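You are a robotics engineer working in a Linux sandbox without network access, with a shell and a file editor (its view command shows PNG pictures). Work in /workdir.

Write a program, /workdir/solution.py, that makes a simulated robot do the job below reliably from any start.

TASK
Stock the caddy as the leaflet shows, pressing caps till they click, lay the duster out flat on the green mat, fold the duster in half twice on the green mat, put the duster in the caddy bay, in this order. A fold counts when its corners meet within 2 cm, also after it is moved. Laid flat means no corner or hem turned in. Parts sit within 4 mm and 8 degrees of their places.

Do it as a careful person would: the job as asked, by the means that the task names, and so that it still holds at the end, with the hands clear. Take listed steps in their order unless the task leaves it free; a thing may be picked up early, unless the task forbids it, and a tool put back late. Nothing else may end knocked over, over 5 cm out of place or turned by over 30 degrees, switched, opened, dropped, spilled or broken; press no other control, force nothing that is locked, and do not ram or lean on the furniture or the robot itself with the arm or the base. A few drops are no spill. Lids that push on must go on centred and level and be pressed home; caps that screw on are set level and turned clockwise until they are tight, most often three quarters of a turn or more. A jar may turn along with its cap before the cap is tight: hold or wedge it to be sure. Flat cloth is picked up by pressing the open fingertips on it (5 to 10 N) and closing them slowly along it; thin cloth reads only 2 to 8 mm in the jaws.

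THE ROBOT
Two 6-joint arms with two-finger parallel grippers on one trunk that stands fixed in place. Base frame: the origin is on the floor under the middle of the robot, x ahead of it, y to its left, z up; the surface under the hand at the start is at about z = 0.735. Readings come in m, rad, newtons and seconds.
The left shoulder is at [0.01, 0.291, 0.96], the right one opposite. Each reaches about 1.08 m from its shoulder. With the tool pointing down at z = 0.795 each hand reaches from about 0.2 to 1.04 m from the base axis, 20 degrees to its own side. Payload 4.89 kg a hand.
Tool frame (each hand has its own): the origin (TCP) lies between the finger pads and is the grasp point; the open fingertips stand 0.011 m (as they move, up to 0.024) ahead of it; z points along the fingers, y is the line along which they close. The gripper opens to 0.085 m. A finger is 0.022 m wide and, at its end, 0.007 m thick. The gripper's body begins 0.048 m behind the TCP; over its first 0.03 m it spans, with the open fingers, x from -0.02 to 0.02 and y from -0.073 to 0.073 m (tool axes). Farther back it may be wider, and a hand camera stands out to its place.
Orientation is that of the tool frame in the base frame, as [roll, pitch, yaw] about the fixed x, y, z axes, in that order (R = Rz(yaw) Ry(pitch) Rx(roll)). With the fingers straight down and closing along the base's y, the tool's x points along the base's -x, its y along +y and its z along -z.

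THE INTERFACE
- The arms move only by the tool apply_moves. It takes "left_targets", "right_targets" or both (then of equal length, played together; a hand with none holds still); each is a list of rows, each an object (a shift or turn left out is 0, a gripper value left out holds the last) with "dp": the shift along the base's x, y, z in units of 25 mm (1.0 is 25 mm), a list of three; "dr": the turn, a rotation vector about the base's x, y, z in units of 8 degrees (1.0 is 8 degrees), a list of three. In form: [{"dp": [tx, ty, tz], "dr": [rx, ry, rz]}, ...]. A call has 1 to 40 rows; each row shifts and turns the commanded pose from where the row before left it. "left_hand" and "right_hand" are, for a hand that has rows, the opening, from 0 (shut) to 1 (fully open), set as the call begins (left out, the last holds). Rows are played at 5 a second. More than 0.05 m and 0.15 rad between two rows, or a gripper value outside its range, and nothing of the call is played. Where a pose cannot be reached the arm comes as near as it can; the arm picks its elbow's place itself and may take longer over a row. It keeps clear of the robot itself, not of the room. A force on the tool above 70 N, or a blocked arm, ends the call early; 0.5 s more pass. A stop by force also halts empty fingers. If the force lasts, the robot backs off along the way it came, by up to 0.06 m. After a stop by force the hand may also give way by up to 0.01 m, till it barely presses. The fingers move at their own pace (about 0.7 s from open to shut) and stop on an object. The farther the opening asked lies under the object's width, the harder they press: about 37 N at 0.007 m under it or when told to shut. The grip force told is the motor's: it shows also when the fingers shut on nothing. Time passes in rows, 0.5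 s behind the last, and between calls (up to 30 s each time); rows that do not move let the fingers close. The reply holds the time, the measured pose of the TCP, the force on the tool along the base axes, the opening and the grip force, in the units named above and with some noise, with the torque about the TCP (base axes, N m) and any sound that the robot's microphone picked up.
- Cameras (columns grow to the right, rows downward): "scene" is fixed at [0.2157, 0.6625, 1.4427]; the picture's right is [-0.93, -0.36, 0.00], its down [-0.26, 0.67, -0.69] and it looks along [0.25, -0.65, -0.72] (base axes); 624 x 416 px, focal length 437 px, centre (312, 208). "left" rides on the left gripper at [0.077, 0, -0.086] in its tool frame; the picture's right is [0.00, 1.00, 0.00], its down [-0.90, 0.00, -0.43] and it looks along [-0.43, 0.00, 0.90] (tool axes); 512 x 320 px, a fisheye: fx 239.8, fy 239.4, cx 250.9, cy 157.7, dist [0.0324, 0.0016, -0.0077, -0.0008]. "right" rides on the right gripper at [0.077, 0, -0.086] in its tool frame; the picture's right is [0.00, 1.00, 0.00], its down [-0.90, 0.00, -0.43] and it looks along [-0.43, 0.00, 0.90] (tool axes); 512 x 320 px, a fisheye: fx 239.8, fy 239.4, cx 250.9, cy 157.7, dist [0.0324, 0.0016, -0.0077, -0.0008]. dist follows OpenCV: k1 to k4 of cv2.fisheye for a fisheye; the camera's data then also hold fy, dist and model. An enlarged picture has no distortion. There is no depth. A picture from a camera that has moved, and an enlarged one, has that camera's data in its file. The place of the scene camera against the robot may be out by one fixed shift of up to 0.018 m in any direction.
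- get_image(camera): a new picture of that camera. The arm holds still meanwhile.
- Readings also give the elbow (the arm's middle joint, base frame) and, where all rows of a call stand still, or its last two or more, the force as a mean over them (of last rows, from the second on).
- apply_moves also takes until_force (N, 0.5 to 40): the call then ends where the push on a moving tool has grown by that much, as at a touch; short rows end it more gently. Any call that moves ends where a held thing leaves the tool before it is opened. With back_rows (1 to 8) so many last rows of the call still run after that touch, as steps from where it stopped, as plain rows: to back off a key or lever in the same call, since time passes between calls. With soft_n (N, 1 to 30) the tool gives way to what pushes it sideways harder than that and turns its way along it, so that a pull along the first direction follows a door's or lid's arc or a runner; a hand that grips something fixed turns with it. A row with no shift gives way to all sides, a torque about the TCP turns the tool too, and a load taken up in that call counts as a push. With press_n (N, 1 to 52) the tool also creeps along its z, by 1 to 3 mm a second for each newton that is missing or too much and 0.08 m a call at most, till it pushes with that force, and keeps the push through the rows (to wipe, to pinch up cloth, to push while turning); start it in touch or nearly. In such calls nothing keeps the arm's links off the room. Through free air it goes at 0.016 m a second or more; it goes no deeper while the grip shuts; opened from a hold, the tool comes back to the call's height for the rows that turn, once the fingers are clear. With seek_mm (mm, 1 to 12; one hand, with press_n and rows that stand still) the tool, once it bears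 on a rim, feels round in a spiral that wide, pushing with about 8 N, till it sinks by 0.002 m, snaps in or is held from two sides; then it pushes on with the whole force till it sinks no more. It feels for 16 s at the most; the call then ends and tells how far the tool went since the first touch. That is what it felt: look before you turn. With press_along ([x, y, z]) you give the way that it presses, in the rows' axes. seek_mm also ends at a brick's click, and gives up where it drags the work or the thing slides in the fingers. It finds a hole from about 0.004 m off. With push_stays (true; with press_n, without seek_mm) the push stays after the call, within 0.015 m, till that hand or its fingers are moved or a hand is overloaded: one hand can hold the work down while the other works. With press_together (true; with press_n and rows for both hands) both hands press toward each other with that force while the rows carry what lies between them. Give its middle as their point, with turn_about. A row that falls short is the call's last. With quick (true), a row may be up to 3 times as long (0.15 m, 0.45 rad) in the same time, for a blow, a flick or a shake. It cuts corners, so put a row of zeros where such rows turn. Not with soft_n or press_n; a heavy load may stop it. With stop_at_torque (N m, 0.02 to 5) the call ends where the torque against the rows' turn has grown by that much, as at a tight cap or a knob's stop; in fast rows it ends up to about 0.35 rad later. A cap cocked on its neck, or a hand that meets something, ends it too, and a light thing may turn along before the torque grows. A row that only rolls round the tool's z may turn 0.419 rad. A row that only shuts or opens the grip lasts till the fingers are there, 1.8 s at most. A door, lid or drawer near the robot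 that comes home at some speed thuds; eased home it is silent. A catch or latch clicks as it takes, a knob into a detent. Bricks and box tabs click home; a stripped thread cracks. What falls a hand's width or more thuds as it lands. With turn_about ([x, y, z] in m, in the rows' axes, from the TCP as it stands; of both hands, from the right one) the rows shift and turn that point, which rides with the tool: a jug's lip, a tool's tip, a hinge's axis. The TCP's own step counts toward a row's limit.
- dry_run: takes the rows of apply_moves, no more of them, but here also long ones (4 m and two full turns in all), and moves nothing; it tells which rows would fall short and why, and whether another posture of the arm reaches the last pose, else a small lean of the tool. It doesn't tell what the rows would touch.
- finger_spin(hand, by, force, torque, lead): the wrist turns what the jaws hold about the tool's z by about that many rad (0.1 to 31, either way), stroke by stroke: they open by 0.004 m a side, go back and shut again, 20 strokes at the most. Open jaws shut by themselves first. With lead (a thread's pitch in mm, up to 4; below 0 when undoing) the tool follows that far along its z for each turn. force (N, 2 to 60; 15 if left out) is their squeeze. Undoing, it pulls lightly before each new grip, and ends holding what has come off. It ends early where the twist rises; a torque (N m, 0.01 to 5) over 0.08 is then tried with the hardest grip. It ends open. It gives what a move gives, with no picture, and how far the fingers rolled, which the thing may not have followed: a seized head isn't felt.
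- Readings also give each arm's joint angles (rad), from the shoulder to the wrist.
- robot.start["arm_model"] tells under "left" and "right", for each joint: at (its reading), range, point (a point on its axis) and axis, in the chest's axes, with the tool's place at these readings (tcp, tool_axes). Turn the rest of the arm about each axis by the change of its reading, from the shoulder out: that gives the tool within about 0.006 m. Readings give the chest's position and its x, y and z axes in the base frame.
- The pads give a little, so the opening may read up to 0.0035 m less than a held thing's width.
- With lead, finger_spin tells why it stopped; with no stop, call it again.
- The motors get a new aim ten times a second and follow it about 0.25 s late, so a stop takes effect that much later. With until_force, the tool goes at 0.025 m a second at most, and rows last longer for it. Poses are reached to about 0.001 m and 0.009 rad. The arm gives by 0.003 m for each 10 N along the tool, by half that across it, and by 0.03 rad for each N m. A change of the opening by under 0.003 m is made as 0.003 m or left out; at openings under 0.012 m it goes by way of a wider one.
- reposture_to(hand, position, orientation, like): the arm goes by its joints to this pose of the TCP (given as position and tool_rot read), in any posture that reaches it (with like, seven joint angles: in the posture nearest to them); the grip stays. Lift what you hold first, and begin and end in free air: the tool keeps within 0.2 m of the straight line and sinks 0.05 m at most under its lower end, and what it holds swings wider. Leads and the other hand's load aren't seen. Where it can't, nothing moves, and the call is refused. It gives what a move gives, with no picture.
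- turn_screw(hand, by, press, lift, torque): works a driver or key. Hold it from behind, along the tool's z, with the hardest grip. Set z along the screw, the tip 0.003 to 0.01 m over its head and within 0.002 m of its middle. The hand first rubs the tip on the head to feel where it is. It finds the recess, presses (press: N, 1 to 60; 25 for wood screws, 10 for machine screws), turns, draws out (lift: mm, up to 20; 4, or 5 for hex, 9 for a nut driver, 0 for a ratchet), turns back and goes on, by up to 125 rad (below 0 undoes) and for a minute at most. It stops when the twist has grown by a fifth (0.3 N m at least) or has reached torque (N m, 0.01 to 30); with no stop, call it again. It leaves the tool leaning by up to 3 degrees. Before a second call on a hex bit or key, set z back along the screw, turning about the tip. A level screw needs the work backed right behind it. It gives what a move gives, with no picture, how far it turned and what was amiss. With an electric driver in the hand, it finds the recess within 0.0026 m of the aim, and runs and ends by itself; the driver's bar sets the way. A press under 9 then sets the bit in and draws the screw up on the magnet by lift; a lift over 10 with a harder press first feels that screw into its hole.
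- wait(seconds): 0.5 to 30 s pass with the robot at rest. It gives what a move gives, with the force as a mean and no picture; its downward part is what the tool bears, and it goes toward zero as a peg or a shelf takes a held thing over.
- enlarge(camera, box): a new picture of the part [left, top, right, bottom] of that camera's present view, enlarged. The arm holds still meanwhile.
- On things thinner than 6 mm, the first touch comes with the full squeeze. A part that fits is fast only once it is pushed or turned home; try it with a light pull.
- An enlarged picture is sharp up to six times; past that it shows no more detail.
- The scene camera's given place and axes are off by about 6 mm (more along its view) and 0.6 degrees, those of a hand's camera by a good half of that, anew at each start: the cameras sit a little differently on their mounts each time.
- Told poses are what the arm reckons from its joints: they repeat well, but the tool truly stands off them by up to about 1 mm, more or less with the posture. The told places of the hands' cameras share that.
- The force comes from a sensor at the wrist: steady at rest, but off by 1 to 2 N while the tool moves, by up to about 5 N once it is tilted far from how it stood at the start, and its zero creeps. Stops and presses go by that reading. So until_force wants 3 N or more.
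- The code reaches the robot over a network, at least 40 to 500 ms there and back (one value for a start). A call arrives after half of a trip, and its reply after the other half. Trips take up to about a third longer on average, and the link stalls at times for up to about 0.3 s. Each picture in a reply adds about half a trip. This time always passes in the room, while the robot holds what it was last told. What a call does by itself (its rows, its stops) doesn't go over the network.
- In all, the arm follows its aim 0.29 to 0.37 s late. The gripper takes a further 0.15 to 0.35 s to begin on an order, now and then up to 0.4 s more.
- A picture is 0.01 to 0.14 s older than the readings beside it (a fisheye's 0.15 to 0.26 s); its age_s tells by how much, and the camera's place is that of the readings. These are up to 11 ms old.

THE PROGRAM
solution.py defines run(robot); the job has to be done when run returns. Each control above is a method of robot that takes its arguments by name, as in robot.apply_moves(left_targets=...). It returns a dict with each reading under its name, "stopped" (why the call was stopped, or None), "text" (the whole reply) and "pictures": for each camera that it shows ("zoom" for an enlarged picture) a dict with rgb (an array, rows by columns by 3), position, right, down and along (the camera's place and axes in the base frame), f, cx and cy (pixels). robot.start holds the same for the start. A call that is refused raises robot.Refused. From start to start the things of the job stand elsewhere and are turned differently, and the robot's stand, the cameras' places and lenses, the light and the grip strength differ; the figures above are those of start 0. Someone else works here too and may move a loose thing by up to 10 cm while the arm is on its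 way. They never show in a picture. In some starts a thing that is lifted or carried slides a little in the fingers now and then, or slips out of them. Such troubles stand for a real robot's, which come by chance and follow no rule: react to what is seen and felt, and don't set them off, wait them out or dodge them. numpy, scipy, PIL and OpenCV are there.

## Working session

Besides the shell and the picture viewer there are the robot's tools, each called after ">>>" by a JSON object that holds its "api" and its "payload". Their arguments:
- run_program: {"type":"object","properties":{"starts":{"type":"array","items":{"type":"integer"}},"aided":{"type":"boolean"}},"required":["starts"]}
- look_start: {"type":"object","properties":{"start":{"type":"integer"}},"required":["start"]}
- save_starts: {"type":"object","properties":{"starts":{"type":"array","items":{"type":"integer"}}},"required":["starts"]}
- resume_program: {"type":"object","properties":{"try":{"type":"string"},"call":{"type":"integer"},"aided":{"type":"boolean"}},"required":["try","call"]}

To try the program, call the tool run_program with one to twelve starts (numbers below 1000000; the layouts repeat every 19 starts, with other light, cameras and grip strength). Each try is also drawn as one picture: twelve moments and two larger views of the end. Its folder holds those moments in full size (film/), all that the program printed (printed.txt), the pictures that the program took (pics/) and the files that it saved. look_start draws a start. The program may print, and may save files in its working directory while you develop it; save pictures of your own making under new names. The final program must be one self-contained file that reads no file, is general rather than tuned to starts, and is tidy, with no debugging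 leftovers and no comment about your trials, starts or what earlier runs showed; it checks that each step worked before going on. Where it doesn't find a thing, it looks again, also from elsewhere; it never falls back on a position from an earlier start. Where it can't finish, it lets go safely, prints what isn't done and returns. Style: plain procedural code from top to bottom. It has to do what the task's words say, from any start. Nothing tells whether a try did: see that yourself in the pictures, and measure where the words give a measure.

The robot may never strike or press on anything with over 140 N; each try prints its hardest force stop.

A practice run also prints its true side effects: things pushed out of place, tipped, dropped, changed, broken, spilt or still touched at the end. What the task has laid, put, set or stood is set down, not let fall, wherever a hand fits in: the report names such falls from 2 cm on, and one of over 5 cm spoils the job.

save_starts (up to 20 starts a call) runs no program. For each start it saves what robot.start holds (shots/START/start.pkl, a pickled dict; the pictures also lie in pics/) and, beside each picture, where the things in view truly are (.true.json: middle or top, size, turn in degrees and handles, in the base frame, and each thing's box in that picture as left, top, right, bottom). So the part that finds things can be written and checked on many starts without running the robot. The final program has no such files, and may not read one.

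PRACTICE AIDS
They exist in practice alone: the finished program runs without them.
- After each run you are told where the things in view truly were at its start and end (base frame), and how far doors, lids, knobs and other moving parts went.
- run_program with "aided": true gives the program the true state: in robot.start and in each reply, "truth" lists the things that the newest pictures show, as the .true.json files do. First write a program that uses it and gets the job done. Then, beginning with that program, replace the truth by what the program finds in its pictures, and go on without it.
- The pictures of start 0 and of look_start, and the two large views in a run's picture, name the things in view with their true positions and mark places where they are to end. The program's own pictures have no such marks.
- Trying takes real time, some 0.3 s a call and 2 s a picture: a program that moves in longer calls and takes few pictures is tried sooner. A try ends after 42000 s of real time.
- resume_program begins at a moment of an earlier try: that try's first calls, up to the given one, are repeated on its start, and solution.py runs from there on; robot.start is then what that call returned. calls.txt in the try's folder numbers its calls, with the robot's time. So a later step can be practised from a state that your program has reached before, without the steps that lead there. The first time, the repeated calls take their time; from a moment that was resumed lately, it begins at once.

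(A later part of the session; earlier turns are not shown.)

```bash
cd /workdir && cat src/p3_cloth.py
```

```text
# ---------------------------------------------------------------- seeing the mat and the duster

CLOTH = 0.296
MAT_TOP = 0.737
SCOOP_LEAN = 0.7


def mat_point(along, across, z=MAT_TOP):
    return at_height(bot["mat"]["centre"], z) + spin(bot["mat"]["yaw"]) @ [along, across, 0.0]


def locate_mat():
    for x, y in ((0.55, 0.22), (0.50, 0.05), (0.60, 0.40), (0.40, 0.22)):
        spot = np.array([x, y, MAT_TOP])
        for _ in range(2):
            colour, places = plan_view(look_from("left", spot, 0.55, field=1.15), spot, 0.36, MAT_TOP, 0.002)
            green = largest(ndimage.binary_opening(paint(colour, "mat"), iterations=3))
            log_picture("mat", colour * (1 - 0.5 * green[..., None]))
            if green.sum() < 5000:
                break
            centre, sides, angle = cv2.minAreaRect((places[green][:, :2] * 1000).astype(np.float32))
            spot = at_height(np.array(centre) / 1000, MAT_TOP)
            log("mat", spot.round(3), np.round(sides), round(angle, 1))
            if 385 < min(sides) and max(sides) < 440:
                handy = np.clip([0.52, 0.15, MAT_TOP], spot - [0.03, 0.018, 0.0], spot + [0.025, 0.0, 0.0])
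                bot["mat"] = {"middle": spot, "centre": handy, "yaw": wrap(np.radians(angle), np.pi / 2)}
                return
    raise RuntimeError("the green mat is not to be seen")


def duster_outline(view, centre):
    """The duster's outline on a level plane, anticlockwise with a point every millimetre."""
    colour, places = plan_view(view, centre, 0.30, centre[2] + 0.002)
    mask = ndimage.binary_fill_holes(largest(ndimage.binary_opening(paint(colour, "yellow"), iterations=2)))
    log_picture("plan", colour)
    if mask.sum() < 4000:
        return None
    cells = max(cv2.findContours(mask.astype(np.uint8), cv2.RETR_EXTERNAL, cv2.CHAIN_APPROX_NONE)[0], key=len)[:, 0]
    rim = ndimage.gaussian_filter1d(places[cells[:, 1], cells[:, 0], :2], 1.2, axis=0, mode="wrap")
    if area(rim) < 0:
        rim = rim[::-1]
    rim = np.vstack([rim, rim[:1]])
    run = np.concatenate([[0.0], np.cumsum(length(np.diff(rim, axis=0)))])
    marks = np.arange(0.0, run[-1], 0.001)
    return np.stack([np.interp(marks, run, rim[:, 0]), np.interp(marks, run, rim[:, 1])], -1)


def view_duster(spot, distance):
    """Look down on the duster, first at that spot and then all over the table; returns its outline."""
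    for lookout in [spot, *(mat_point(along, across) for across in (-0.33, 0.0, -0.6, 0.3) for along in (0.18, -0.12))]:
        for _ in range(3):
            hand = "left" if lookout[1] > mat_point(0.0, -0.2)[1] else "right"
            park(OTHER[hand])
            if gap(hand) < OPEN - 0.005:
                set_jaws({hand: OPEN})
            rim = duster_outline(look_from(hand, lookout, distance, field=0.95), lookout)
            log_truth("view", None)
            if rim is None:
                break
            middle = (rim.min(0) + rim.max(0)) / 2
            if np.abs(rim - lookout[:2]).max() < 0.38 * distance or length(middle - lookout[:2]) < 0.02:
                return rim
            lookout = at_height(middle, spot[2])
    raise RuntimeError("the duster is not to be found")


def cross(a, b):
    return a[..., 0] * b[..., 1] - a[..., 1] * b[..., 0]


def area(rim):
    return cross(rim, np.roll(rim, -1, axis=0)).sum() / 2


def rim_at(rim, mark):
    return rim[mark % len(rim)]


def stretch_of(rim, first, last):
    return rim_at(rim, np.arange(first, first + (last - first) % len(rim) + 1))


def bulge(points):
    return np.abs(cross(unit(points[-1] - points[0]), points - points[0])).max()


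def tip_at(rim, mark):
    """A tip of the outline: its point, its two arms, the angle between them and the way that halves it."""
    back, ahead = (unit(rim_at(rim, mark + 42 * sense) - rim_at(rim, mark + 6 * sense)) for sense in (-1, 1))
    angle = (bearing(back) - bearing(ahead)) % (2 * np.pi)
    return {"mark": mark, "point": rim[mark], "back": back, "ahead": ahead, "angle": angle,
            "inward": heading(bearing(ahead) + angle / 2)[:2]}


def tips_of(rim, arm=28):
    before, after = unit(rim - np.roll(rim, arm, axis=0)), unit(np.roll(rim, -arm, axis=0) - rim)
    turn = np.arctan2(cross(before, after), (before * after).sum(-1))
    marks = np.flatnonzero((turn > 0.7) & (turn == ndimage.maximum_filter1d(turn, 2 * arm, mode="wrap")))
    return [tip_at(rim, mark) for mark in marks]


def likely_edges(rim):
    """Pairs of tips that may be the two ends of one hem, the likeliest first."""
    found = []
    for first in tips_of(rim):
        for last in tips_of(rim):
            span, along = length(last["point"] - first["point"]), unit(last["point"] - first["point"])
            skews = np.arccos(np.clip([first["ahead"] @ along, -last["back"] @ along], -1, 1))
            oddness = np.abs(np.array([first["angle"], last["angle"]]) - np.pi / 2)
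            if 0.17 < span < 0.32 and ((skews < 0.6) & (oddness < 0.35)).any() and skews.max() < 0.9:
                found.append((skews.sum() + oddness.sum() + 15 * abs(span - CLOTH) + along @ [0.1, 0.4], first, last))
    found.sort(key=lambda entry: entry[0])
    log("edges", [(round(float(flaw), 2), a["point"].round(2).tolist(), b["point"].round(2).tolist()) for flaw, a, b in found])
    return [(first, last) for _, first, last in found if clear_of_caddy(first["point"]) and clear_of_caddy(last["point"])]


def four_corners(rim):
    """The marks of the outline's points nearest the corners of the rectangle round it, anticlockwise."""
    box = cv2.boxPoints(cv2.minAreaRect((rim * 1000).astype(np.float32))) / 1000.0
    if area(box) < 0:
        box = box[::-1]
    outward = unit(unit(box - np.roll(box, 1, axis=0)) + unit(box - np.roll(box, -1, axis=0)))
    return np.argmax(rim @ outward.T, axis=0)


def frame_of(rim):
    """Where the lines of the outline's four sides meet, anticlockwise."""
    marks = four_corners(rim)
    sides = [stretch_of(rim, a, b) for a, b in zip(marks, np.roll(marks, -1))]
    starts, ends = (np.array([side[k * len(side) // 6:(k + 2) * len(side) // 6 + 1].mean(0) for side in sides]) for k in (1, 3))
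    ways, last_ways = unit(ends - starts), np.roll(unit(ends - starts), 1, axis=0)
    return starts + ways * (cross(np.roll(starts, 1, axis=0) - starts, last_ways) / (cross(ways, last_ways) + 1e-9))[:, None]


def midline(rim, way):
    """Of the two lines that halve the duster, the one nearer that way: its start, its end and its direction."""
    frame = frame_of(rim)
    halves = np.array([at_height(point, MAT_TOP) for point in (frame + np.roll(frame, 1, axis=0)) / 2])
    ways = unit(halves - np.roll(halves, 2, axis=0))
    k = np.argmax(ways @ way)
    return halves[k - 2], halves[k], ways[k]


def folded(rim, folds):
    """Is this the outline of the duster with so many folds, its layers flush and no corner or hem turned in?"""
    frame = frame_of(rim)
    sides = np.sort(length(frame - np.roll(frame, 1, axis=0)))
    surplus = sides - CLOTH * np.repeat([0.5 if folds > 0 else 1.0, 0.5 if folds > 1 else 1.0], 2)
    lacks = length(rim[:, None] - frame).min(0)
    inside = np.array([cv2.pointPolygonTest(frame.astype(np.float32), point.tolist(), True) for point in rim[::4]])
    log("folded?", folds, "share", round(area(rim) / CLOTH ** 2, 2), *(((surplus * 1000).round(), (lacks * 1000).round(), round(inside.min() * 1000), round(inside.max() * 1000)) if abs(surplus).max() < 0.05 else ()))
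    most = 0.014 if folds else 0.0125 if in_a_row("smoothed") > 1 else 0.009
    return abs(surplus).max() < 0.016 and lacks.max() < most and abs(inside).max() < 0.012


def on_mat(rim):
    return (np.abs((rim - bot["mat"]["middle"][:2]) @ spin(bot["mat"]["yaw"])[:2, :2]) < [0.212, 0.202]).all()


def on_caddy(points):
    """Level points in the caddy's own axes."""
    return (points[..., :2] - bot["caddy"]["place"][:2]) @ bot["caddy"]["axes"][:2, :2]


def clear_of_caddy(spot):
    """Is there room for a pinch at the spot, off the bay's walls and away from the parts?"""
    own = on_caddy(spot)
    return abs(np.abs(own).max() - 0.099) > 0.045 and length(SOCKETS[:, :2] - own).min() > 0.125


# ---------------------------------------------------------------- pinching and laying

def holds_cloth(hand):
    return 0.0006 < gap(hand) < 0.02


def way_down(goals):
    """Stops that lead from above to these poses; None if they are out of reach or leave no room between the arms."""
    closer = {hand: raised(shifted(goal, [0.0, -0.008 * SIDE[hand], 0.0]), 0.758 - 0.01 * SIDE[hand]) for hand, goal in goals.items()}
    stops = within_reach({hand: raised(goal, 0.90) for hand, goal in goals.items()}, goals, closer, level_pads=True)
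    return stops and stops[:2]


def pinch(goals, opening=0.04, slack=0.0):
    """Press the open fingertips on the cloth at these poses, close them along it by steps, and shut them clear of the table.

    Two hands first slide toward each other by the slack, so that they don't pull the cloth from one another."""
    hands = sorted(goals, reverse=True)
    stops = way_down(goals)
    if not stops:
        return False
    move(*stops, jaws={h: opening for h in hands})
    for hand in hands:
        feel({hand: raised(here(hand), 0.752)}, 3)
    stay(hands, 2, press_n=5)
    if slack:
        apart = unit(at_height(goals["left"] - goals["right"], 0.0))
        play(route([{h: shifted(here(h), -SIDE[h] * slack * apart) for h in hands}], step=0.005), press_n=5)
    for width in np.linspace(opening, 0.01, 5)[1:]:
        stay(hands, 1, {h: width for h in hands}, press_n=5)
    move({h: shifted(here(h), 0.004 * UP) for h in hands})
    set_jaws({h: 0.0 for h in hands})
    log("pinched", hands, [gap(h) for h in hands], [float(round(here(h)[2], 4)) for h in hands])
    return all(holds_cloth(h) and gap(h) > 0.00175 for h in hands)


def scoop(hand, edge, inward, layers, push, liked=0.0):
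    """Take all layers by their edge: one pad pushes against it on the mat and lifts it, and the other closes on it."""
    wide, floor = 0.055 if layers < 4 else 0.07, 0.0
    slant = (0.0004 + 0.002 * layers) / wide
    yaw = grip_across(edge, inward, liked)[3]

    def pad_at(reach, height, lean, opening=wide):
        where = pose([0.0, 0.0, 0.0], yaw, lean, bearing(inward))
        across = np.sin(lean) * UP + np.cos(lean) * inward
        ahead = (0.024 - 0.013 * (opening / OPEN) ** 2.7) * tool_axes(where)[:, 2]
        middle = edge + reach * inward + (floor + height) * UP + opening / 2 * across
        return {hand: carried(where, ahead, middle, across * np.sign(inward[1]) * tilt * (lean - slant))}

    for tilt in (0.0, 0.25, 0.5, -0.25, 0.75):
        approach = pad_at(-0.015, 0.15, slant), pad_at(-0.015, 0.012, slant)
        if reachable(*approach, *(pad_at(push + 0.012, 0.013, SCOOP_LEAN, opening) for opening in (wide, 0.0))):
            break
    else:
        return False
    move(*approach, jaws={hand: wide})
    for _ in range(3):
        feel(pad_at(-0.015, -0.006, slant), 3)
        if here(hand)[2] < pad_at(0.0, 0.004, slant)[hand][2]:
            break
    else:
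        return False
    floor = here(hand)[2] - pad_at(0.0, 0.0, slant)[hand][2]
    play(route([pad_at(push, 0.0, slant)], step=0.004), press_n=3)
    play(route([pad_at(push + 0.006, 0.006, slant), pad_at(push + 0.011, 0.011, SCOOP_LEAN / 2),
                pad_at(push + 0.012, 0.013, SCOOP_LEAN)], step=0.003, turn=0.09))
    log_peek(hand)
    for opening in np.linspace(wide, 0.0, 5)[1:]:
        play(route([pad_at(push + 0.012, 0.013, SCOOP_LEAN, opening)]), {hand: opening})
    stay([hand], 2)
    log("scooped", hand, layers, tilt, round(floor, 4), gap(hand))
    return 0.0018 < gap(hand) < 0.0025 * layers


def let_go(*hands):
    """Open those of the hands that are down at the cloth and draw them off it, back along the fingers and then up."""
    hands = [hand for hand in hands if here(hand)[2] < 0.85 or holds_cloth(hand)]
    if hands:
        set_jaws({hand: max(0.016, 3.5 * gap(hand)) for hand in hands})
        away = {hand: shifted(here(hand), [*(-0.055 * here(hand)[4:]), 0.015]) for hand in hands}
        play(route([away, {hand: shifted(away[hand], 0.04 * UP) for hand in hands}], step=0.012))
        play(route([{hand: raised(here(hand), max(0.90, here(hand)[2])) for hand in hands}], step=0.025), {hand: 0.06 for hand in hands})


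def set_down():
    """Lower the duster onto the mat if a hand still holds it up, and let go."""
    high = [hand for hand in SIDE if holds_cloth(hand) and fingertips(here(hand))[2] > MAT_TOP + 0.04]
    if len(high) == 1 and not holds_cloth(OTHER[high[0]]):
        park(OTHER[high[0]])
    if high:
        middle = np.mean([fingertips(here(hand)) for hand in high], axis=0)
        goals = mat_point(-0.08, 0.0, min(middle[2], MAT_TOP + 0.25)), mat_point(0.07, 0.0, MAT_TOP + 0.03)
        carry(*({hand: shifted(here(hand), goal - middle) for hand in high} for goal in goals), step=0.02)
    let_go(*SIDE)


def grip_across(spot, way, liked, z=0.772):
    """The pose for a pinch at the spot, with the fingers closing along that way and a yaw near the liked one."""
    return pose(at_height(spot, z), liked + wrap(bearing(way) + np.pi / 2 - liked, np.pi))


def stretch():
    """Draw the hands apart until the cloth between them is just taut; returns the span between the fingertips."""
    left, right = here("left"), here("right")
    way = unit(left[:3] - right[:3])
    feel({"left": shifted(left, way * (0.45 - length(left[:3] - right[:3])))}, 4)
    span = length(fingertips(here("left")) - fingertips(here("right"))) - 0.006
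    log("span", round(span, 3), force("left"), force("right"), gap("left"), gap("right"))
    return span


def pair_poses(along, height, span, yaws, tip=0.42):
    """Both hands side by side over the mat, leaning in toward each other and, by tip, back."""
    return {hand: on_tips(mat_point(along, side * span / 2, MAT_TOP + height), yaws[hand],
                          spin(bot["mat"]["yaw"]) @ [-tip, -side * 0.42, 0.0]) for hand, side in SIDE.items()}


def carry(*stops, **pace):
    """Move what the hands hold through the goals; False if they are out of reach or it slips."""
    stops = within_reach(*stops)
    return bool(stops) and move(*stops, **pace)


def lay_out(hanging, lying):
    """Both hands hold the duster: lift it, pull it taut and draw it out over the mat from near to far, with those yaws."""
    apart = length(fingertips(here("left")) - fingertips(here("right")))
    if not carry({h: shifted(here(h), 0.05 * UP) for h in SIDE}, pair_poses(-0.10, 0.33, apart - 0.01, hanging, 0.2),
                 step=0.03, ease=0.5):
        return False
    span = stretch()
    log_truth("stretched", "left")
    return (holds_cloth("left") and holds_cloth("right") and carry(pair_poses(-0.22, 0.30, span, hanging), step=0.025, ease=1.0)
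            and not stay(list(SIDE), 3)
            and carry(pair_poses(-0.12, 0.225, span, hanging), pair_poses(0.075, 0.045, span, lying),
                      pair_poses(0.125, 0.016, span, lying), step=0.02))


def trail_way(hand):
    return heading(bot["mat"]["yaw"] - 1.21 * SIDE[hand])


def handy_yaw(hand, yaw):
    """The yaw, kept to those at which the hand works freely over the mat."""
    middle = easy_yaw(hand, bot["mat"]["centre"]) - 0.3 * SIDE[hand]
    return np.clip(yaw, middle - 1.0, middle + 1.0)


def trail_out(hand, *course):
    """Hang the duster over the mat and lower it, so that its lowest tip trails; each stop is a run, a height and a lean."""
    park(OTHER[hand])
    start, way = here(hand), trail_way(hand)
    yaw = handy_yaw(hand, start[3])
    for back in (-0.07,) if hand == "left" else (0.0, 0.05, 0.10):
        top, *lower = (on_tips(mat_point(0.0, 0.0, MAT_TOP + height) + max(run - back, -0.28) * way, yaw, lean * way)
                       for run, height, lean in course)
        risen = pose(at_height(0.7 * start + 0.3 * top, top[2] + 0.06), yaw, 0.5, bearing(top[:3] - shoulder(hand)))
        stops = within_reach(*({hand: where} for where in (raised(start, max(start[2], 0.89)), risen, top, *lower)))
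        if stops:
            return move(*stops[:3], step=0.035, ease=0.8) and not stay([hand], 3) and move(*stops[3:], step=0.02)
    return False


def view_held(holder):
    """The outline of the duster as the free hand sees it, and how far it trails from the holder."""
    spot = mat_point(0.0, 0.03 * SIDE[holder])
    set_jaws({OTHER[holder]: OPEN})
    rim = duster_outline(look_from(OTHER[holder], spot, 0.47, 0.9 * SIDE[holder], 0.3, field=1.0), spot)
    log_truth("held", None)
    if rim is None:
        return None, 0.0
    return rim, ((rim - fingertips(here(holder))[:2]) @ trail_way(holder)[:2]).max()


def trail(holder):
    """Trail the duster from high up, and from lower if it proves to hang short; returns its outline, or None."""
    for course, least in ((((0.12, 0.385, 0.7), (-0.15, 0.255, 0.5), (-0.24, 0.17, 0.4)), 0.17),
                          (((0.12, 0.29, 0.6), (-0.16, 0.14, 0.5), (-0.25, 0.04, 0.5)), 0.0)):
        if not trail_out(holder, *course):
            break
        rim, run = view_held(holder)
        log("trails", holder, round(run, 3))
        if run > least:
            return rim
    return None


def take_tip(hand, rim, way, margins, thickest=0.02):
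    """Pinch the duster as far out that way as a margin inside its outline allows; if that is no good, go on to the next margin."""
    grid = np.stack(np.meshgrid(*(np.arange(low, high, 0.005) for low, high in zip(rim.min(0), rim.max(0)))), -1).reshape(-1, 2)
    grid = grid[(length(grid - fingertips(here(OTHER[hand]))[:2]) > 0.13) & (length(grid - shoulder(hand)[:2]) < 0.92)]
    depths = np.array([cv2.pointPolygonTest(rim[::3].astype(np.float32), point.tolist(), True) for point in grid])
    spots = [max(filter(clear_of_caddy, grid[depths > margin]), key=lambda spot: spot @ way[:2], default=None) for margin in margins]
    spots = [spot for spot in spots if spot is not None]
    for k, spot in enumerate(spots):
        grip = grip_across(spot, spin(k * np.pi / 2) @ way, easy_yaw(hand, spot) - 0.4 * SIDE[hand], 0.80)
        log("take", hand, k, spot.round(3))
        if pinch({hand: grip}, 0.046) and (gap(hand) < thickest or k == len(spots) - 1):
            return True
        let_go(hand)
    return False


def open_up(rim, tries):
    """Open the duster hand over hand: the newest grip stays, the other hand takes the tip that trails, and both lay it out."""
    holder = "right" if length(rim - shoulder("right")[:2]).min() < 0.86 else "left"
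    park(OTHER[holder])
    if not take_tip(holder, rim, heading(1.2 + 2.4 * tries), (0.026, 0.036, 0.018)):
        return
    laid = False
    for _ in range(6):
        free = OTHER[holder]
        rim = view_held(holder)[0] if laid else trail(holder)
        log("HELD", holder, laid, rim is not None and round(area(rim) / CLOTH ** 2, 2))
        if rim is None or laid and area(rim) > 0.62 * CLOTH ** 2:
            return
        if not (take_tip(free, rim, heading(bot["mat"]["yaw"] + 2.95 * SIDE[free]), (0.038, 0.058), 0.0032) if laid
                else take_tip(free, rim, trail_way(holder), (0.021, 0.032, 0.014))):
            return
        turn = wrap(bot["mat"]["yaw"] + np.pi / 2 - bearing(here("left") - here("right")))
        yaws = {hand: handy_yaw(hand, here(hand)[3] + turn * (hand == free)) for hand in SIDE}
        laid = lay_out(yaws, yaws)
        holding = [hand for hand in (free, holder) if holds_cloth(hand)]
        if len(holding) != 1 and not (laid and holding):
            return
        holder = holding[0]
        let_go(OTHER[holder])


def lay_by_edge(first, last):
    """Pinch the duster at both ends of a hem and lay it out; False if the hands can't get at them."""
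    along = unit(last["point"] - first["point"])
    turns_over = along @ heading(1.4)[:2] < 0
    tips = dict(zip(SIDE, (first, last) if turns_over else (last, first)))
    facing = bearing(tips["left"]["point"] - tips["right"]["point"]) - np.pi / 2
    turn = wrap(bot["mat"]["yaw"] - facing)
    twists = (np.pi / 4, np.pi / 2) if turns_over else (-np.pi / 4, 0.0)
    grips = {hand: wrist_spared(hand, grip_across(tip["point"] + 0.02 * tip["inward"], tip["inward"],
                                                  facing - SIDE[hand] * (np.pi / 2 + twists[0])),
                                turn + SIDE[hand] * max(twists, key=abs)) for hand, tip in tips.items()}
    if length(grips["left"][:2] - grips["right"][:2]) < 0.17 or not way_down(grips):
        return False
    log("edge lay", "flip" if turns_over else "same", [round(grips[h][3], 1) for h in SIDE])
    if pinch(grips, 0.046):
        lay_out(*({hand: here(hand)[3] + turn + SIDE[hand] * twist for hand in SIDE} for twist in twists))
    return True


def touch_down(hand, grip, opening):
    """Set the open fingertips on the cloth; False if the place is out of reach."""
    stops = within_reach({hand: raised(grip, 0.88)}, {hand: grip}, level_pads=True)
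    if stops:
        move(*stops, jaws={hand: opening})
        feel({hand: raised(here(hand), 0.752)}, 3)
    return bool(stops)


def draw_out(hand, tip, out, lack):
    """One fingertip pins the cloth while the other, pressing on the corner's tip, opens and draws it out."""
    inset = 0.024 + 0.005 * (in_a_row("smoothed") % 2)
    if touch_down(hand, grip_across(tip - inset * out, out, -SIDE[hand] * 0.6, 0.785), 0.036):
        stay([hand], 2, press_n=5)
        start = here(hand)
        for run in np.linspace(0.0, lack + 0.002, 2 + int(lack / 0.007))[1:]:
            play({hand: [raised(shifted(start, run / 2 * out), here(hand)[2])]}, {hand: 0.036 + run}, press_n=5)
        move({hand: raised(here(hand), 0.79)}, step=0.008)
        move({hand: raised(here(hand), 0.88)})


def wipe_out(hand, tip, out, lack):
    """Stroke a corner that lies turned in outward, with a pad just clear of the flat cloth."""
    behind = max(0.027, lack + 0.006)
    if touch_down(hand, grip_across(tip - (behind - 0.03) * out, out, -SIDE[hand] * 0.6, 0.785), 0.06):
        low = shifted(here(hand), 0.0065 * UP)
        end = shifted(low, (behind + lack + 0.003) * out)
        play(route([{hand: low}, {hand: end}, {hand: raised(end, 0.79)}], step=0.008))
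        play(route([{hand: raised(end, 0.88)}]))


def smooth_corners(rim):
    """Where the duster lies square but for its corners, smooth those; False if it doesn't, or if that has stopped helping."""
    frame = frame_of(rim)
    outs = unit(frame - frame.mean(0))
    lacks = (frame * outs).sum(1) - (rim @ outs.T).max(0)
    if (np.abs(length(frame - np.roll(frame, 1, axis=0)) - CLOTH).max() > 0.016 or not 0.006 < lacks.max() < 0.05
            or in_a_row("smoothed") > 1 and lacks.sum() > bot["lack"] - 0.003):
        return False
    bot["lack"] = lacks.sum()
    fronts = [rim[rim @ out > (rim @ out).max() - 0.004] for out in outs]
    blunt = [lack > 0.023 or lack > 0.011 and np.ptp(cross(out, front)) > 0.025 for out, lack, front in zip(outs, lacks, fronts)]
    for k in sorted(np.flatnonzero(lacks > 0.005), key=lambda k: (blunt[k], outs[k, 1])):
        hand = "left" if outs[k, 1] > 0 else "right"
        log("corner", hand, round(lacks[k], 3), "wipe" if blunt[k] else "draw")
        park(OTHER[hand])
        tip = at_height(fronts[k].mean(0) + 0.0017 * outs[k], MAT_TOP)
        if blunt[k]:
            wipe_out(hand, tip, at_height(outs[k], 0.0), lacks[k])
            break
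        draw_out(hand, tip, at_height(outs[k], 0.0), lacks[k])
    return True


def in_a_row(name):
    """How many of the latest steps with the duster went by that name."""
    return next((k for k, past in enumerate(reversed(bot["lays"])) if past != name), len(bot["lays"]))


def spread(rim):
    """Take one step toward a duster that lies flat, the finest that its state allows; returns that step's name."""
    share = area(rim) / CLOTH ** 2
    if share > 0.85 and on_mat(rim) and smooth_corners(rim):
        return "smoothed"
    if share > (0.6 if in_a_row("laid") < 4 else 0.8) and any(lay_by_edge(*edge) for edge in likely_edges(rim)):
        return "laid"
    open_up(rim, bot["lays"].count("opened"))
    return "opened"
```

```bash
cd /workdir && cat src/p2_parts.py | head -330
```

```text
# ---------------------------------------------------------------- shapes of the rigid things

def turned(*pieces):
    """A round thing as convex pieces, each given by its paint and its (height, radius) steps in mm."""
    circle = np.array([heading(k * np.pi / 12) for k in range(24)])
    return [(name, np.vstack([r * circle + z * UP for z, r in steps]) / 1000) for name, *steps in pieces]


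def block(xs, ys, zs):
    return np.array([[x, y, z] for x in xs for y in ys for z in zs]) / 1000


# lead: how far it slides into its place. grip and waist: where to hold it standing and lying.
PARTS = {
    "bottle": dict(socket=0, lead=0.014, grip=0.058, waist=0.040, width=0.034, shape=turned(
        (None, (0, 17), (22, 17)), ("teal", (22, 17), (60, 17)), (None, (60, 17), (68, 17), (72.5, 13)),
        ("black", (72.5, 6.5), (82, 6.3), (88, 5)))),
    "bottle cap": dict(socket=0, lead=0.016, onto="bottle", seat=0.0725, grip=0.028, waist=0.0125, width=0.027, shape=turned(
        ("teal", (0, 13.3), (21.5, 13.3), (25, 11.5)))),
    "tube": dict(socket=1, lead=0.014, grip=0.055, waist=0.033, width=0.028, shape=turned(
        (None, (0, 14), (23, 14)), ("red", (23, 14), (50, 14)), (None, (50, 14), (57, 14)),
        (None, (57, 11.5), (64, 11.5), (70, 9)))),
    "tube cap": dict(socket=1, lead=0.013, onto="tube", seat=0.057, grip=0.027, waist=0.010, width=0.031, shape=turned(
        ("red", (0, 15.4), (18.5, 15.4), (20, 14.5)))),
    "brush": dict(socket=2, lead=0.014, grip=0.071, waist=0.024, width=0.021, shape=turned(
        ("brown", (0, 11), (39, 11)), ("brown", (39, 11), (42, 14), (45, 14)), (None, (45, 10.3), (56.5, 10.3)),
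        ("black", (56.5, 10.2), (70, 10.2), (79, 9.3)))),
    "brush cap": dict(socket=2, lead=0.035, onto="brush", seat=0.045, grip=0.036, waist=0.020, width=0.028, shape=turned(
        ("green", (0, 14), (37.5, 14), (40, 12.5)))),
    "blower": dict(socket=3, lead=0.014, grip=0.061, waist=0.046, width=0.042, shape=turned(
        ("orange", (0, 13.3), (18, 13.3)),
        ("orange", (18, 13.3), (27, 18.5), (37, 21), (46, 21.5), (56, 19.8), (66, 15), (72.5, 4.5)),
        ("black", (72.5, 4.3), (104, 2)))),
}

# The caddy's own axes start under the middle of the bay, with x toward the sockets.
SOCKETS = np.array([[125.7, 74.0, 6.0], [125.7, 26.0, 6.0], [125.7, -18.2, 6.0], [125.7, -68.3, 6.0]]) / 1000
CADDY = [("blue", block((-101, 101), (-101, 101), (0, 24.8))), ("blue", block((101, 150), (-101, 101), (0, 5))),
         *[("blue", turned((None, (0, radius), (14, radius)))[0][1] + socket)
           for socket, radius in zip(SOCKETS, (21, 18, 15, 17.5))]]

# Ways in which a fit may shift and turn a thing.
SHIFT_X, SHIFT_Y, SHIFT_Z, TURN_X, TURN_Y, TURN_Z = np.eye(6)


# ---------------------------------------------------------------- fitting shapes to pictures

def thing(shape, place, axes):
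    return {"shape": shape, "place": np.array(place, float), "axes": axes}


def nudged(item, change):
    return thing(item["shape"], item["place"] + change[:3], Rotation.from_rotvec(change[3:]).as_matrix() @ item["axes"])


def point_of(item, own):
    return item["place"] + own @ item["axes"].T


def paints_of(item):
    return sorted({name for name, _ in item["shape"] if name})


def mask_of(view, name):
    """Where the picture shows that paint; the lettering on the labels is filled in."""
    if name not in view:
        view[name] = paint(view["colour"], name)
        if name in ("teal", "red"):
            across = 1 + 2 * round(0.0012 * len(view[name]) / view["size"])
            brush = cv2.getStructuringElement(cv2.MORPH_ELLIPSE, (across, across))
            view[name] = cv2.morphologyEx(view[name].astype(np.uint8), cv2.MORPH_CLOSE, brush) > 0
    return view[name]


def beyond(view, item, name, pixels):
    """How far, in mm, each pixel lies outside what the thing would show of that paint."""
    eye = (view["origin"] - item["place"]) @ item["axes"][:, 2]
    outside = np.full(len(pixels), 1e3)
    for own_name, points in sorted(item["shape"], key=lambda piece: -abs(piece[1][:, 2].mean() - eye)):
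        sides = ConvexHull(project(view, point_of(item, points))).equations
        off = (pixels @ sides[:, :2].T + sides[:, 2]).max(1)
        outside = np.minimum(outside, off) if own_name == name else np.maximum(outside, -off)
    depth = (point_of(item, item["shape"][-1][1].mean(0) / 2) - view["origin"]) @ view["axes"][:, 2]
    return outside * 1000 * depth / view["f"]


def borders(view, item, within):
    """For each of the thing's paints, the pixels on that paint's border close to where it is expected."""
    found = []
    for name in paints_of(item):
        mask = mask_of(view, name)
        border = ndimage.binary_dilation(mask) & ~ndimage.binary_erosion(mask, border_value=1)
        pixels = np.argwhere(border)[:, ::-1].astype(float)
        pixels = pixels[np.abs(beyond(view, item, name, pixels)) < within]
        found.append((name, pixels[::1 + len(pixels) // 300]))
    return found


def fit(views, item, freedoms, reach=8.0):
    """Move the thing, in the ways that it is free to, until its outlines lie on those in the pictures."""
    ways = np.array(freedoms) * [1e-3, 1e-3, 1e-3, 0.02, 0.02, 0.02]
    for within in (reach, reach / 2.5, reach / 6):
        seen = [(view, *border) for view in views for border in borders(view, item, within)]

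        def misses(amounts):
            moved = nudged(item, amounts @ ways)
            return np.concatenate([0.05 * amounts, *(beyond(view, moved, name, pixels) for view, name, pixels in seen)])

        best = least_squares(misses, np.zeros(len(ways)), loss="cauchy", f_scale=within / 4, max_nfev=12)
        item = nudged(item, best.x @ ways)
    return item


def pixels_round(view, item):
    corners = project(view, point_of(item, np.vstack([points for _, points in item["shape"]])))
    low, high = corners.min(0), corners.max(0)
    return np.stack(np.meshgrid(*np.linspace(1.2 * low - 0.2 * high, 1.2 * high - 0.2 * low, 48).T), -1).reshape(-1, 2)


def likeness(views, item):
    """From 0 to 1, how well the pictures show the thing at that place."""
    common = either = 0
    for view in views:
        pixels = pixels_round(view, item)
        for name in paints_of(item):
            painted = sample(mask_of(view, name).astype(np.uint8), pixels[None])[0] > 0
            off = beyond(view, item, name, pixels)
            common += (painted & (off < 0)).sum()
            either += ((off < 0) | (painted & (off < 5))).sum()
    return common / max(either, 1)


def floor_at(point):
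    """The height of the table, or of the bay's floor if the point is over it."""
    caddy = bot["caddy"]
    own = (point - caddy["place"]) @ caddy["axes"]
    return caddy["place"][2] + 0.006 if np.abs(own[:2]).max() < 0.096 else TABLE


def lying_axes(way):
    return np.array([-UP, heading(way + np.pi / 2), heading(way)]).T


def lies(item):
    return abs(item["axes"][2, 2]) < 0.7


def middle_of(item):
    return point_of(item, item["shape"][-1][1][:, 2].max() / 2 * UP)


def refit(views, item, reach=8.0):
    """The part fitted anew where it rests, with its likeness."""
    item = fit(views, item, [SHIFT_X, SHIFT_Y, TURN_Z] if lies(item) else [SHIFT_X, SHIFT_Y], reach)
    return dict(item, likeness=likeness(views, item))


def centred_on(view, item, name, pixel):
    """The thing slid along the table until what it shows of that paint is centred on the pixel."""
    pixels = pixels_round(view, item)
    shown = pixels[beyond(view, item, name, pixels) < 0.5]
    if len(shown) == 0:
        return item
    z = middle_of(item)[2]
    return dict(item, place=item["place"] + on_level(view, pixel, z) - on_level(view, shown.mean(0), z))


def sightings(views, name):
    """Every patch of the part's paint in the first view, taken as that part standing and as that part lying."""
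    view, shape = views[0], PARTS[name]["shape"]
    main = next(paint_name for paint_name, _ in shape if paint_name)
    height, radius = shape[-1][1][:, 2].max(), max(points[:, 0].max() for _, points in shape)
    labels, count = ndimage.label(ndimage.binary_closing(mask_of(view, main), iterations=3))
    found = []
    for k in range(1, count + 1):
        pixels = np.argwhere(labels == k)[:, ::-1]
        spot = on_level(view, pixels.mean(0), TABLE + height / 2)
        if not 0.6e-4 < len(pixels) * (length(spot - view["origin"]) / view["f"]) ** 2 < 35e-4:
            continue
        foot = at_height(spot, floor_at(spot))
        guesses = [thing(shape, foot + radius * UP - height / 2 * heading(way), lying_axes(way))
                   for way in np.arange(12) * np.pi / 6]
        upright, *fallen = [centred_on(view, item, main, pixels.mean(0)) for item in [thing(shape, foot, np.eye(3)), *guesses]]
        found += [refit(views, upright), refit(views, max(fallen, key=lambda item: likeness(views, item)))]
    return found


# ---------------------------------------------------------------- finding the caddy and the parts

def locate_caddy(hand):
    """Look for the caddy from high up; its lettering tells which end is the bay."""
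    for x, y in ((0.48, -0.05), (0.50, -0.25), (0.50, 0.15), (0.65, -0.10)):
        spot = np.array([x, y, TABLE])
        colour, places = plan_view(look_from(hand, spot, 0.55, 0.0, 0.15, field=1.5), spot, 0.33, TABLE + 0.015, 0.003)
        blue = largest(ndimage.binary_opening(paint(colour, "blue"), iterations=2))
        if blue.sum() < 1000:
            continue
        spot = places[blue].mean(0)
        view = look_from(hand, spot, 0.48, easy_yaw(hand, spot), 0.1)
        colour, places = plan_view(view, spot, 0.22, TABLE + 0.02, 0.002)
        blue = largest(ndimage.binary_opening(paint(colour, "blue"), iterations=2))
        if blue.sum() < 5000:
            continue
        centre, sides, angle = cv2.minAreaRect((places[blue][:, :2] * 1000).astype(np.float32))
        way = np.radians(angle) + (np.pi / 2 if sides[1] > sides[0] else 0.0)
        ends = [thing(CADDY, at_height(np.array(centre) / 1000, TABLE + 0.001) - 0.0245 * heading(w), spin(w))
                for w in (way, way + np.pi)]
        letters = np.array([[[u, v, 0.006] for u in np.arange(-0.01, 0.01, 0.001) for v in np.arange(-0.03, 0.03, 0.001)]])
        caddy = min(ends, key=lambda end: sample(mask_of(view, "blue").astype(np.uint8),
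                                                 project(view, point_of(end, letters))).sum())
        caddy = fit([view], caddy, [SHIFT_X, SHIFT_Y, TURN_Z], 16.0)
        log("caddy", caddy["place"].round(4), likeness([view], caddy))
        if likeness([view], caddy) > 0.75:
            bot["caddy"] = caddy
            return view
    raise RuntimeError("the caddy is not to be seen")


def calibrate(hand):
    """Find the camera's colour cast, and how it sits on the hand, from several looks at the caddy."""
    views = [locate_caddy(hand)]
    blue = np.median(views[0]["colour"][mask_of(views[0], "blue")], axis=0)
    bot["balance"][hand] = (np.array([0.737, 1.0, 1.328]) * blue[1] / blue).astype(np.float32)
    caddy = bot["caddy"]
    for swing, aside in ((-1.4, 0.06), (-0.4, -0.07), (0.4, 0.07), (1.4, -0.06)):
        yaw = easy_yaw(hand, caddy["place"]) + swing
        spot = point_of(caddy, np.array([0.025, 0.0, 0.0])) + aside * heading(yaw + np.pi / 2) - 0.03 * heading(yaw)
        views.append(look_from(hand, spot, 0.30, yaw, 0.25, field=1.5))
    spread = np.array([0.003] * 3 + [0.006] * 3 + [0.02, 0.02, 0.0, 0.008, 0.008, 0.2])
    change = np.zeros(12)
    for within in (14.0, 5.0, 2.0):
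        seen = [borders(corrected(view, change[:6]), nudged(caddy, change[6:]), within)[0][1] for view in views]

        def misses(amounts):
            moved = nudged(caddy, (amounts * spread)[6:])
            return np.concatenate([0.3 * amounts, *(beyond(corrected(view, (amounts * spread)[:6]), moved, "blue", pixels)
                                                    for view, pixels in zip(views, seen))])

        best = least_squares(misses, change / np.maximum(spread, 1e-9), loss="cauchy", f_scale=within / 4, max_nfev=15)
        change = best.x * spread
    log("calibrated", hand, (change * 1000).round(1), np.median(np.abs(best.fun)).round(2))
    bot["mount"][hand], bot["caddy"] = change[:6], nudged(caddy, change[6:])


def track_caddy():
    """Look at the caddy and fit it anew; False if the picture's blue does not keep to its outline."""
    view = look("right", bot["caddy"]["place"], 0.35)
    caddy = fit([view], bot["caddy"], [SHIFT_X, SHIFT_Y, TURN_Z], 10.0)
    pixels = np.argwhere(largest(mask_of(view, "blue")))[::17, ::-1].astype(float)
    if len(pixels) < 200:
        return False
    off = beyond(view, caddy, "blue", pixels)
    log("track", ((caddy["place"] - bot["caddy"]["place"]) * 1000).round(1), (off > 2).mean().round(3), (np.abs(off) < 4).mean().round(3))
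    if (off > 2).mean() > 0.015 or (np.abs(off) < 4).mean() < 0.01:
        return False
    bot["caddy"] = caddy
    return True


def socket_point(name, height=0.0):
    return point_of(bot["caddy"], SOCKETS[PARTS[name]["socket"]] + height * UP)


def inspect(name, spot):
    """Look at a spot from aslant and from above; the part if it is there, and the view from above."""
    yaw = easy_yaw("right", spot)
    views = [look_from("right", spot, 0.30, yaw, 0.5, field=0.5), look_from("right", spot, 0.33, yaw)]
    rivals = [other for other in PARTS if PARTS[other]["socket"] == PARTS[name]["socket"] and other not in bot["stocked"]]
    found = [(item["likeness"] - 0.02 * lies(item), other, item) for other in rivals for item in sightings(views, other)
             if length((middle_of(item) - spot)[:2]) < 0.035]
    log("inspect", name, [(other, lies(item), round(merit, 2)) for merit, other, item in found])
    merit, other, item = max(found, key=lambda entry: entry[0], default=(0.0, None, None))
    return (item, views[1]) if other == name and merit > 0.5 else None


def find(name, guess=None):
    """Find a loose part: at the guess, then in the pictures at hand, then in new ones from all round."""
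    found = guess is not None and inspect(name, guess)
    if found:
        return found
    lookouts = [(0.55, -0.30, 0.3), (0.38, -0.16, 1.2), (0.72, -0.16, 0.6), (0.72, -0.46, 0.0), (0.38, -0.46, -0.9),
                (0.55, -0.30, -1.2), (0.52, 0.05, 0.9), (0.35, -0.30, 2.0), (0.78, -0.30, 0.3), (0.55, -0.62, -0.5),
                (0.52, 0.25, 1.0), (0.55, -0.10, 2.0)]
    views, tried = list(bot["survey"]), []
    for lookout in [None, *lookouts]:
        if lookout:
            views = [look_from("right", np.array([*lookout[:2], 0.76]), 0.50, lookout[2], 0.55, field=0.85)]
            bot["survey"] = bot["survey"][-5:] + views
        seen = [(item["likeness"] * (0.55 if lies(item) and name != "brush cap" else 1.0), middle_of(item))
                for view in views for item in sightings([view], name)]
        for merit, spot in sorted(seen, key=lambda entry: -entry[0]):
            taken = tried + [socket_point(other, 0.04) for other in bot["stocked"]]
            if merit < 0.35 or any(length((spot - other)[:2]) < 0.025 for other in taken):
                continue
            tried.append(spot)
            found = spot[0] > 0.15 and length(spot[:2] - [0.06, -0.42]) < 0.92 and inspect(name, spot)
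            if found:
                return found
    raise RuntimeError(f"the {name} is not to be found")


def clutter(view, centre, item=None):
    """Blurred plans of what stands round the centre, leaving out the given part, and of the duster."""
    colour, places = plan_view(view, centre, 0.42, TABLE + 0.01, 0.003)
    _, saturation, brightness = tint(colour)
    level = np.log(brightness + 10)
    edges = ndimage.maximum_filter(level, 3) - ndimage.minimum_filter(level, 3) > 0.25
    mat = ndimage.binary_dilation(paint(colour, "mat"), iterations=2)
    seen = ndimage.binary_erosion(brightness > 0, iterations=3)
    busy = (edges | (saturation > 0.45) | paint(colour, "blue") | paint(colour, "black")) & ~mat & seen
    if item:
        whole = dict(item, shape=[("any", points) for _, points in item["shape"]])
        busy &= beyond(view, whole, "any", project(view, places).reshape(-1, 2)).reshape(busy.shape) > 7
    log_picture("clutter", colour * (1 - 0.6 * busy[..., None]))
    return ndimage.gaussian_filter(busy + 0.2 * ~seen, 2.5), ndimage.gaussian_filter(1.0 * paint(colour, "yellow"), 1.0), places[0, 0]


# The gripper's knuckles, body and camera, in the tool's axes.
HAND = np.vstack([block((-20, 0, 20), range(-70, 71, 14), (-48, -70)), block(range(40, 101, 15), (-22, 0, 22), (-66, -95)),
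                  block(range(-40, 41, 20), range(-40, 41, 20), range(-95, -230, -25))])


def crowding(plan, where, opening):
    """How much of the clutter lies under the low parts of a hand at that pose, and how much cloth between its pads."""
    busy, cloth, corner = plan
    reach = opening * 500
    fingers = block((-11, 0, 11), (-reach - 10, -reach, reach, reach + 10), (20, 0, -20))
    points, between = (where[:3] + own @ tool_axes(where).T
                       for own in (np.vstack([fingers, HAND]), block([0], np.linspace(-reach, reach, 31), [0])))
    lowness = np.clip((TABLE + 0.13 - points[:, 2]) / 0.1, 0, 1) ** 2 + 0.1 * (points[:, 2] < TABLE + 0.125)
```

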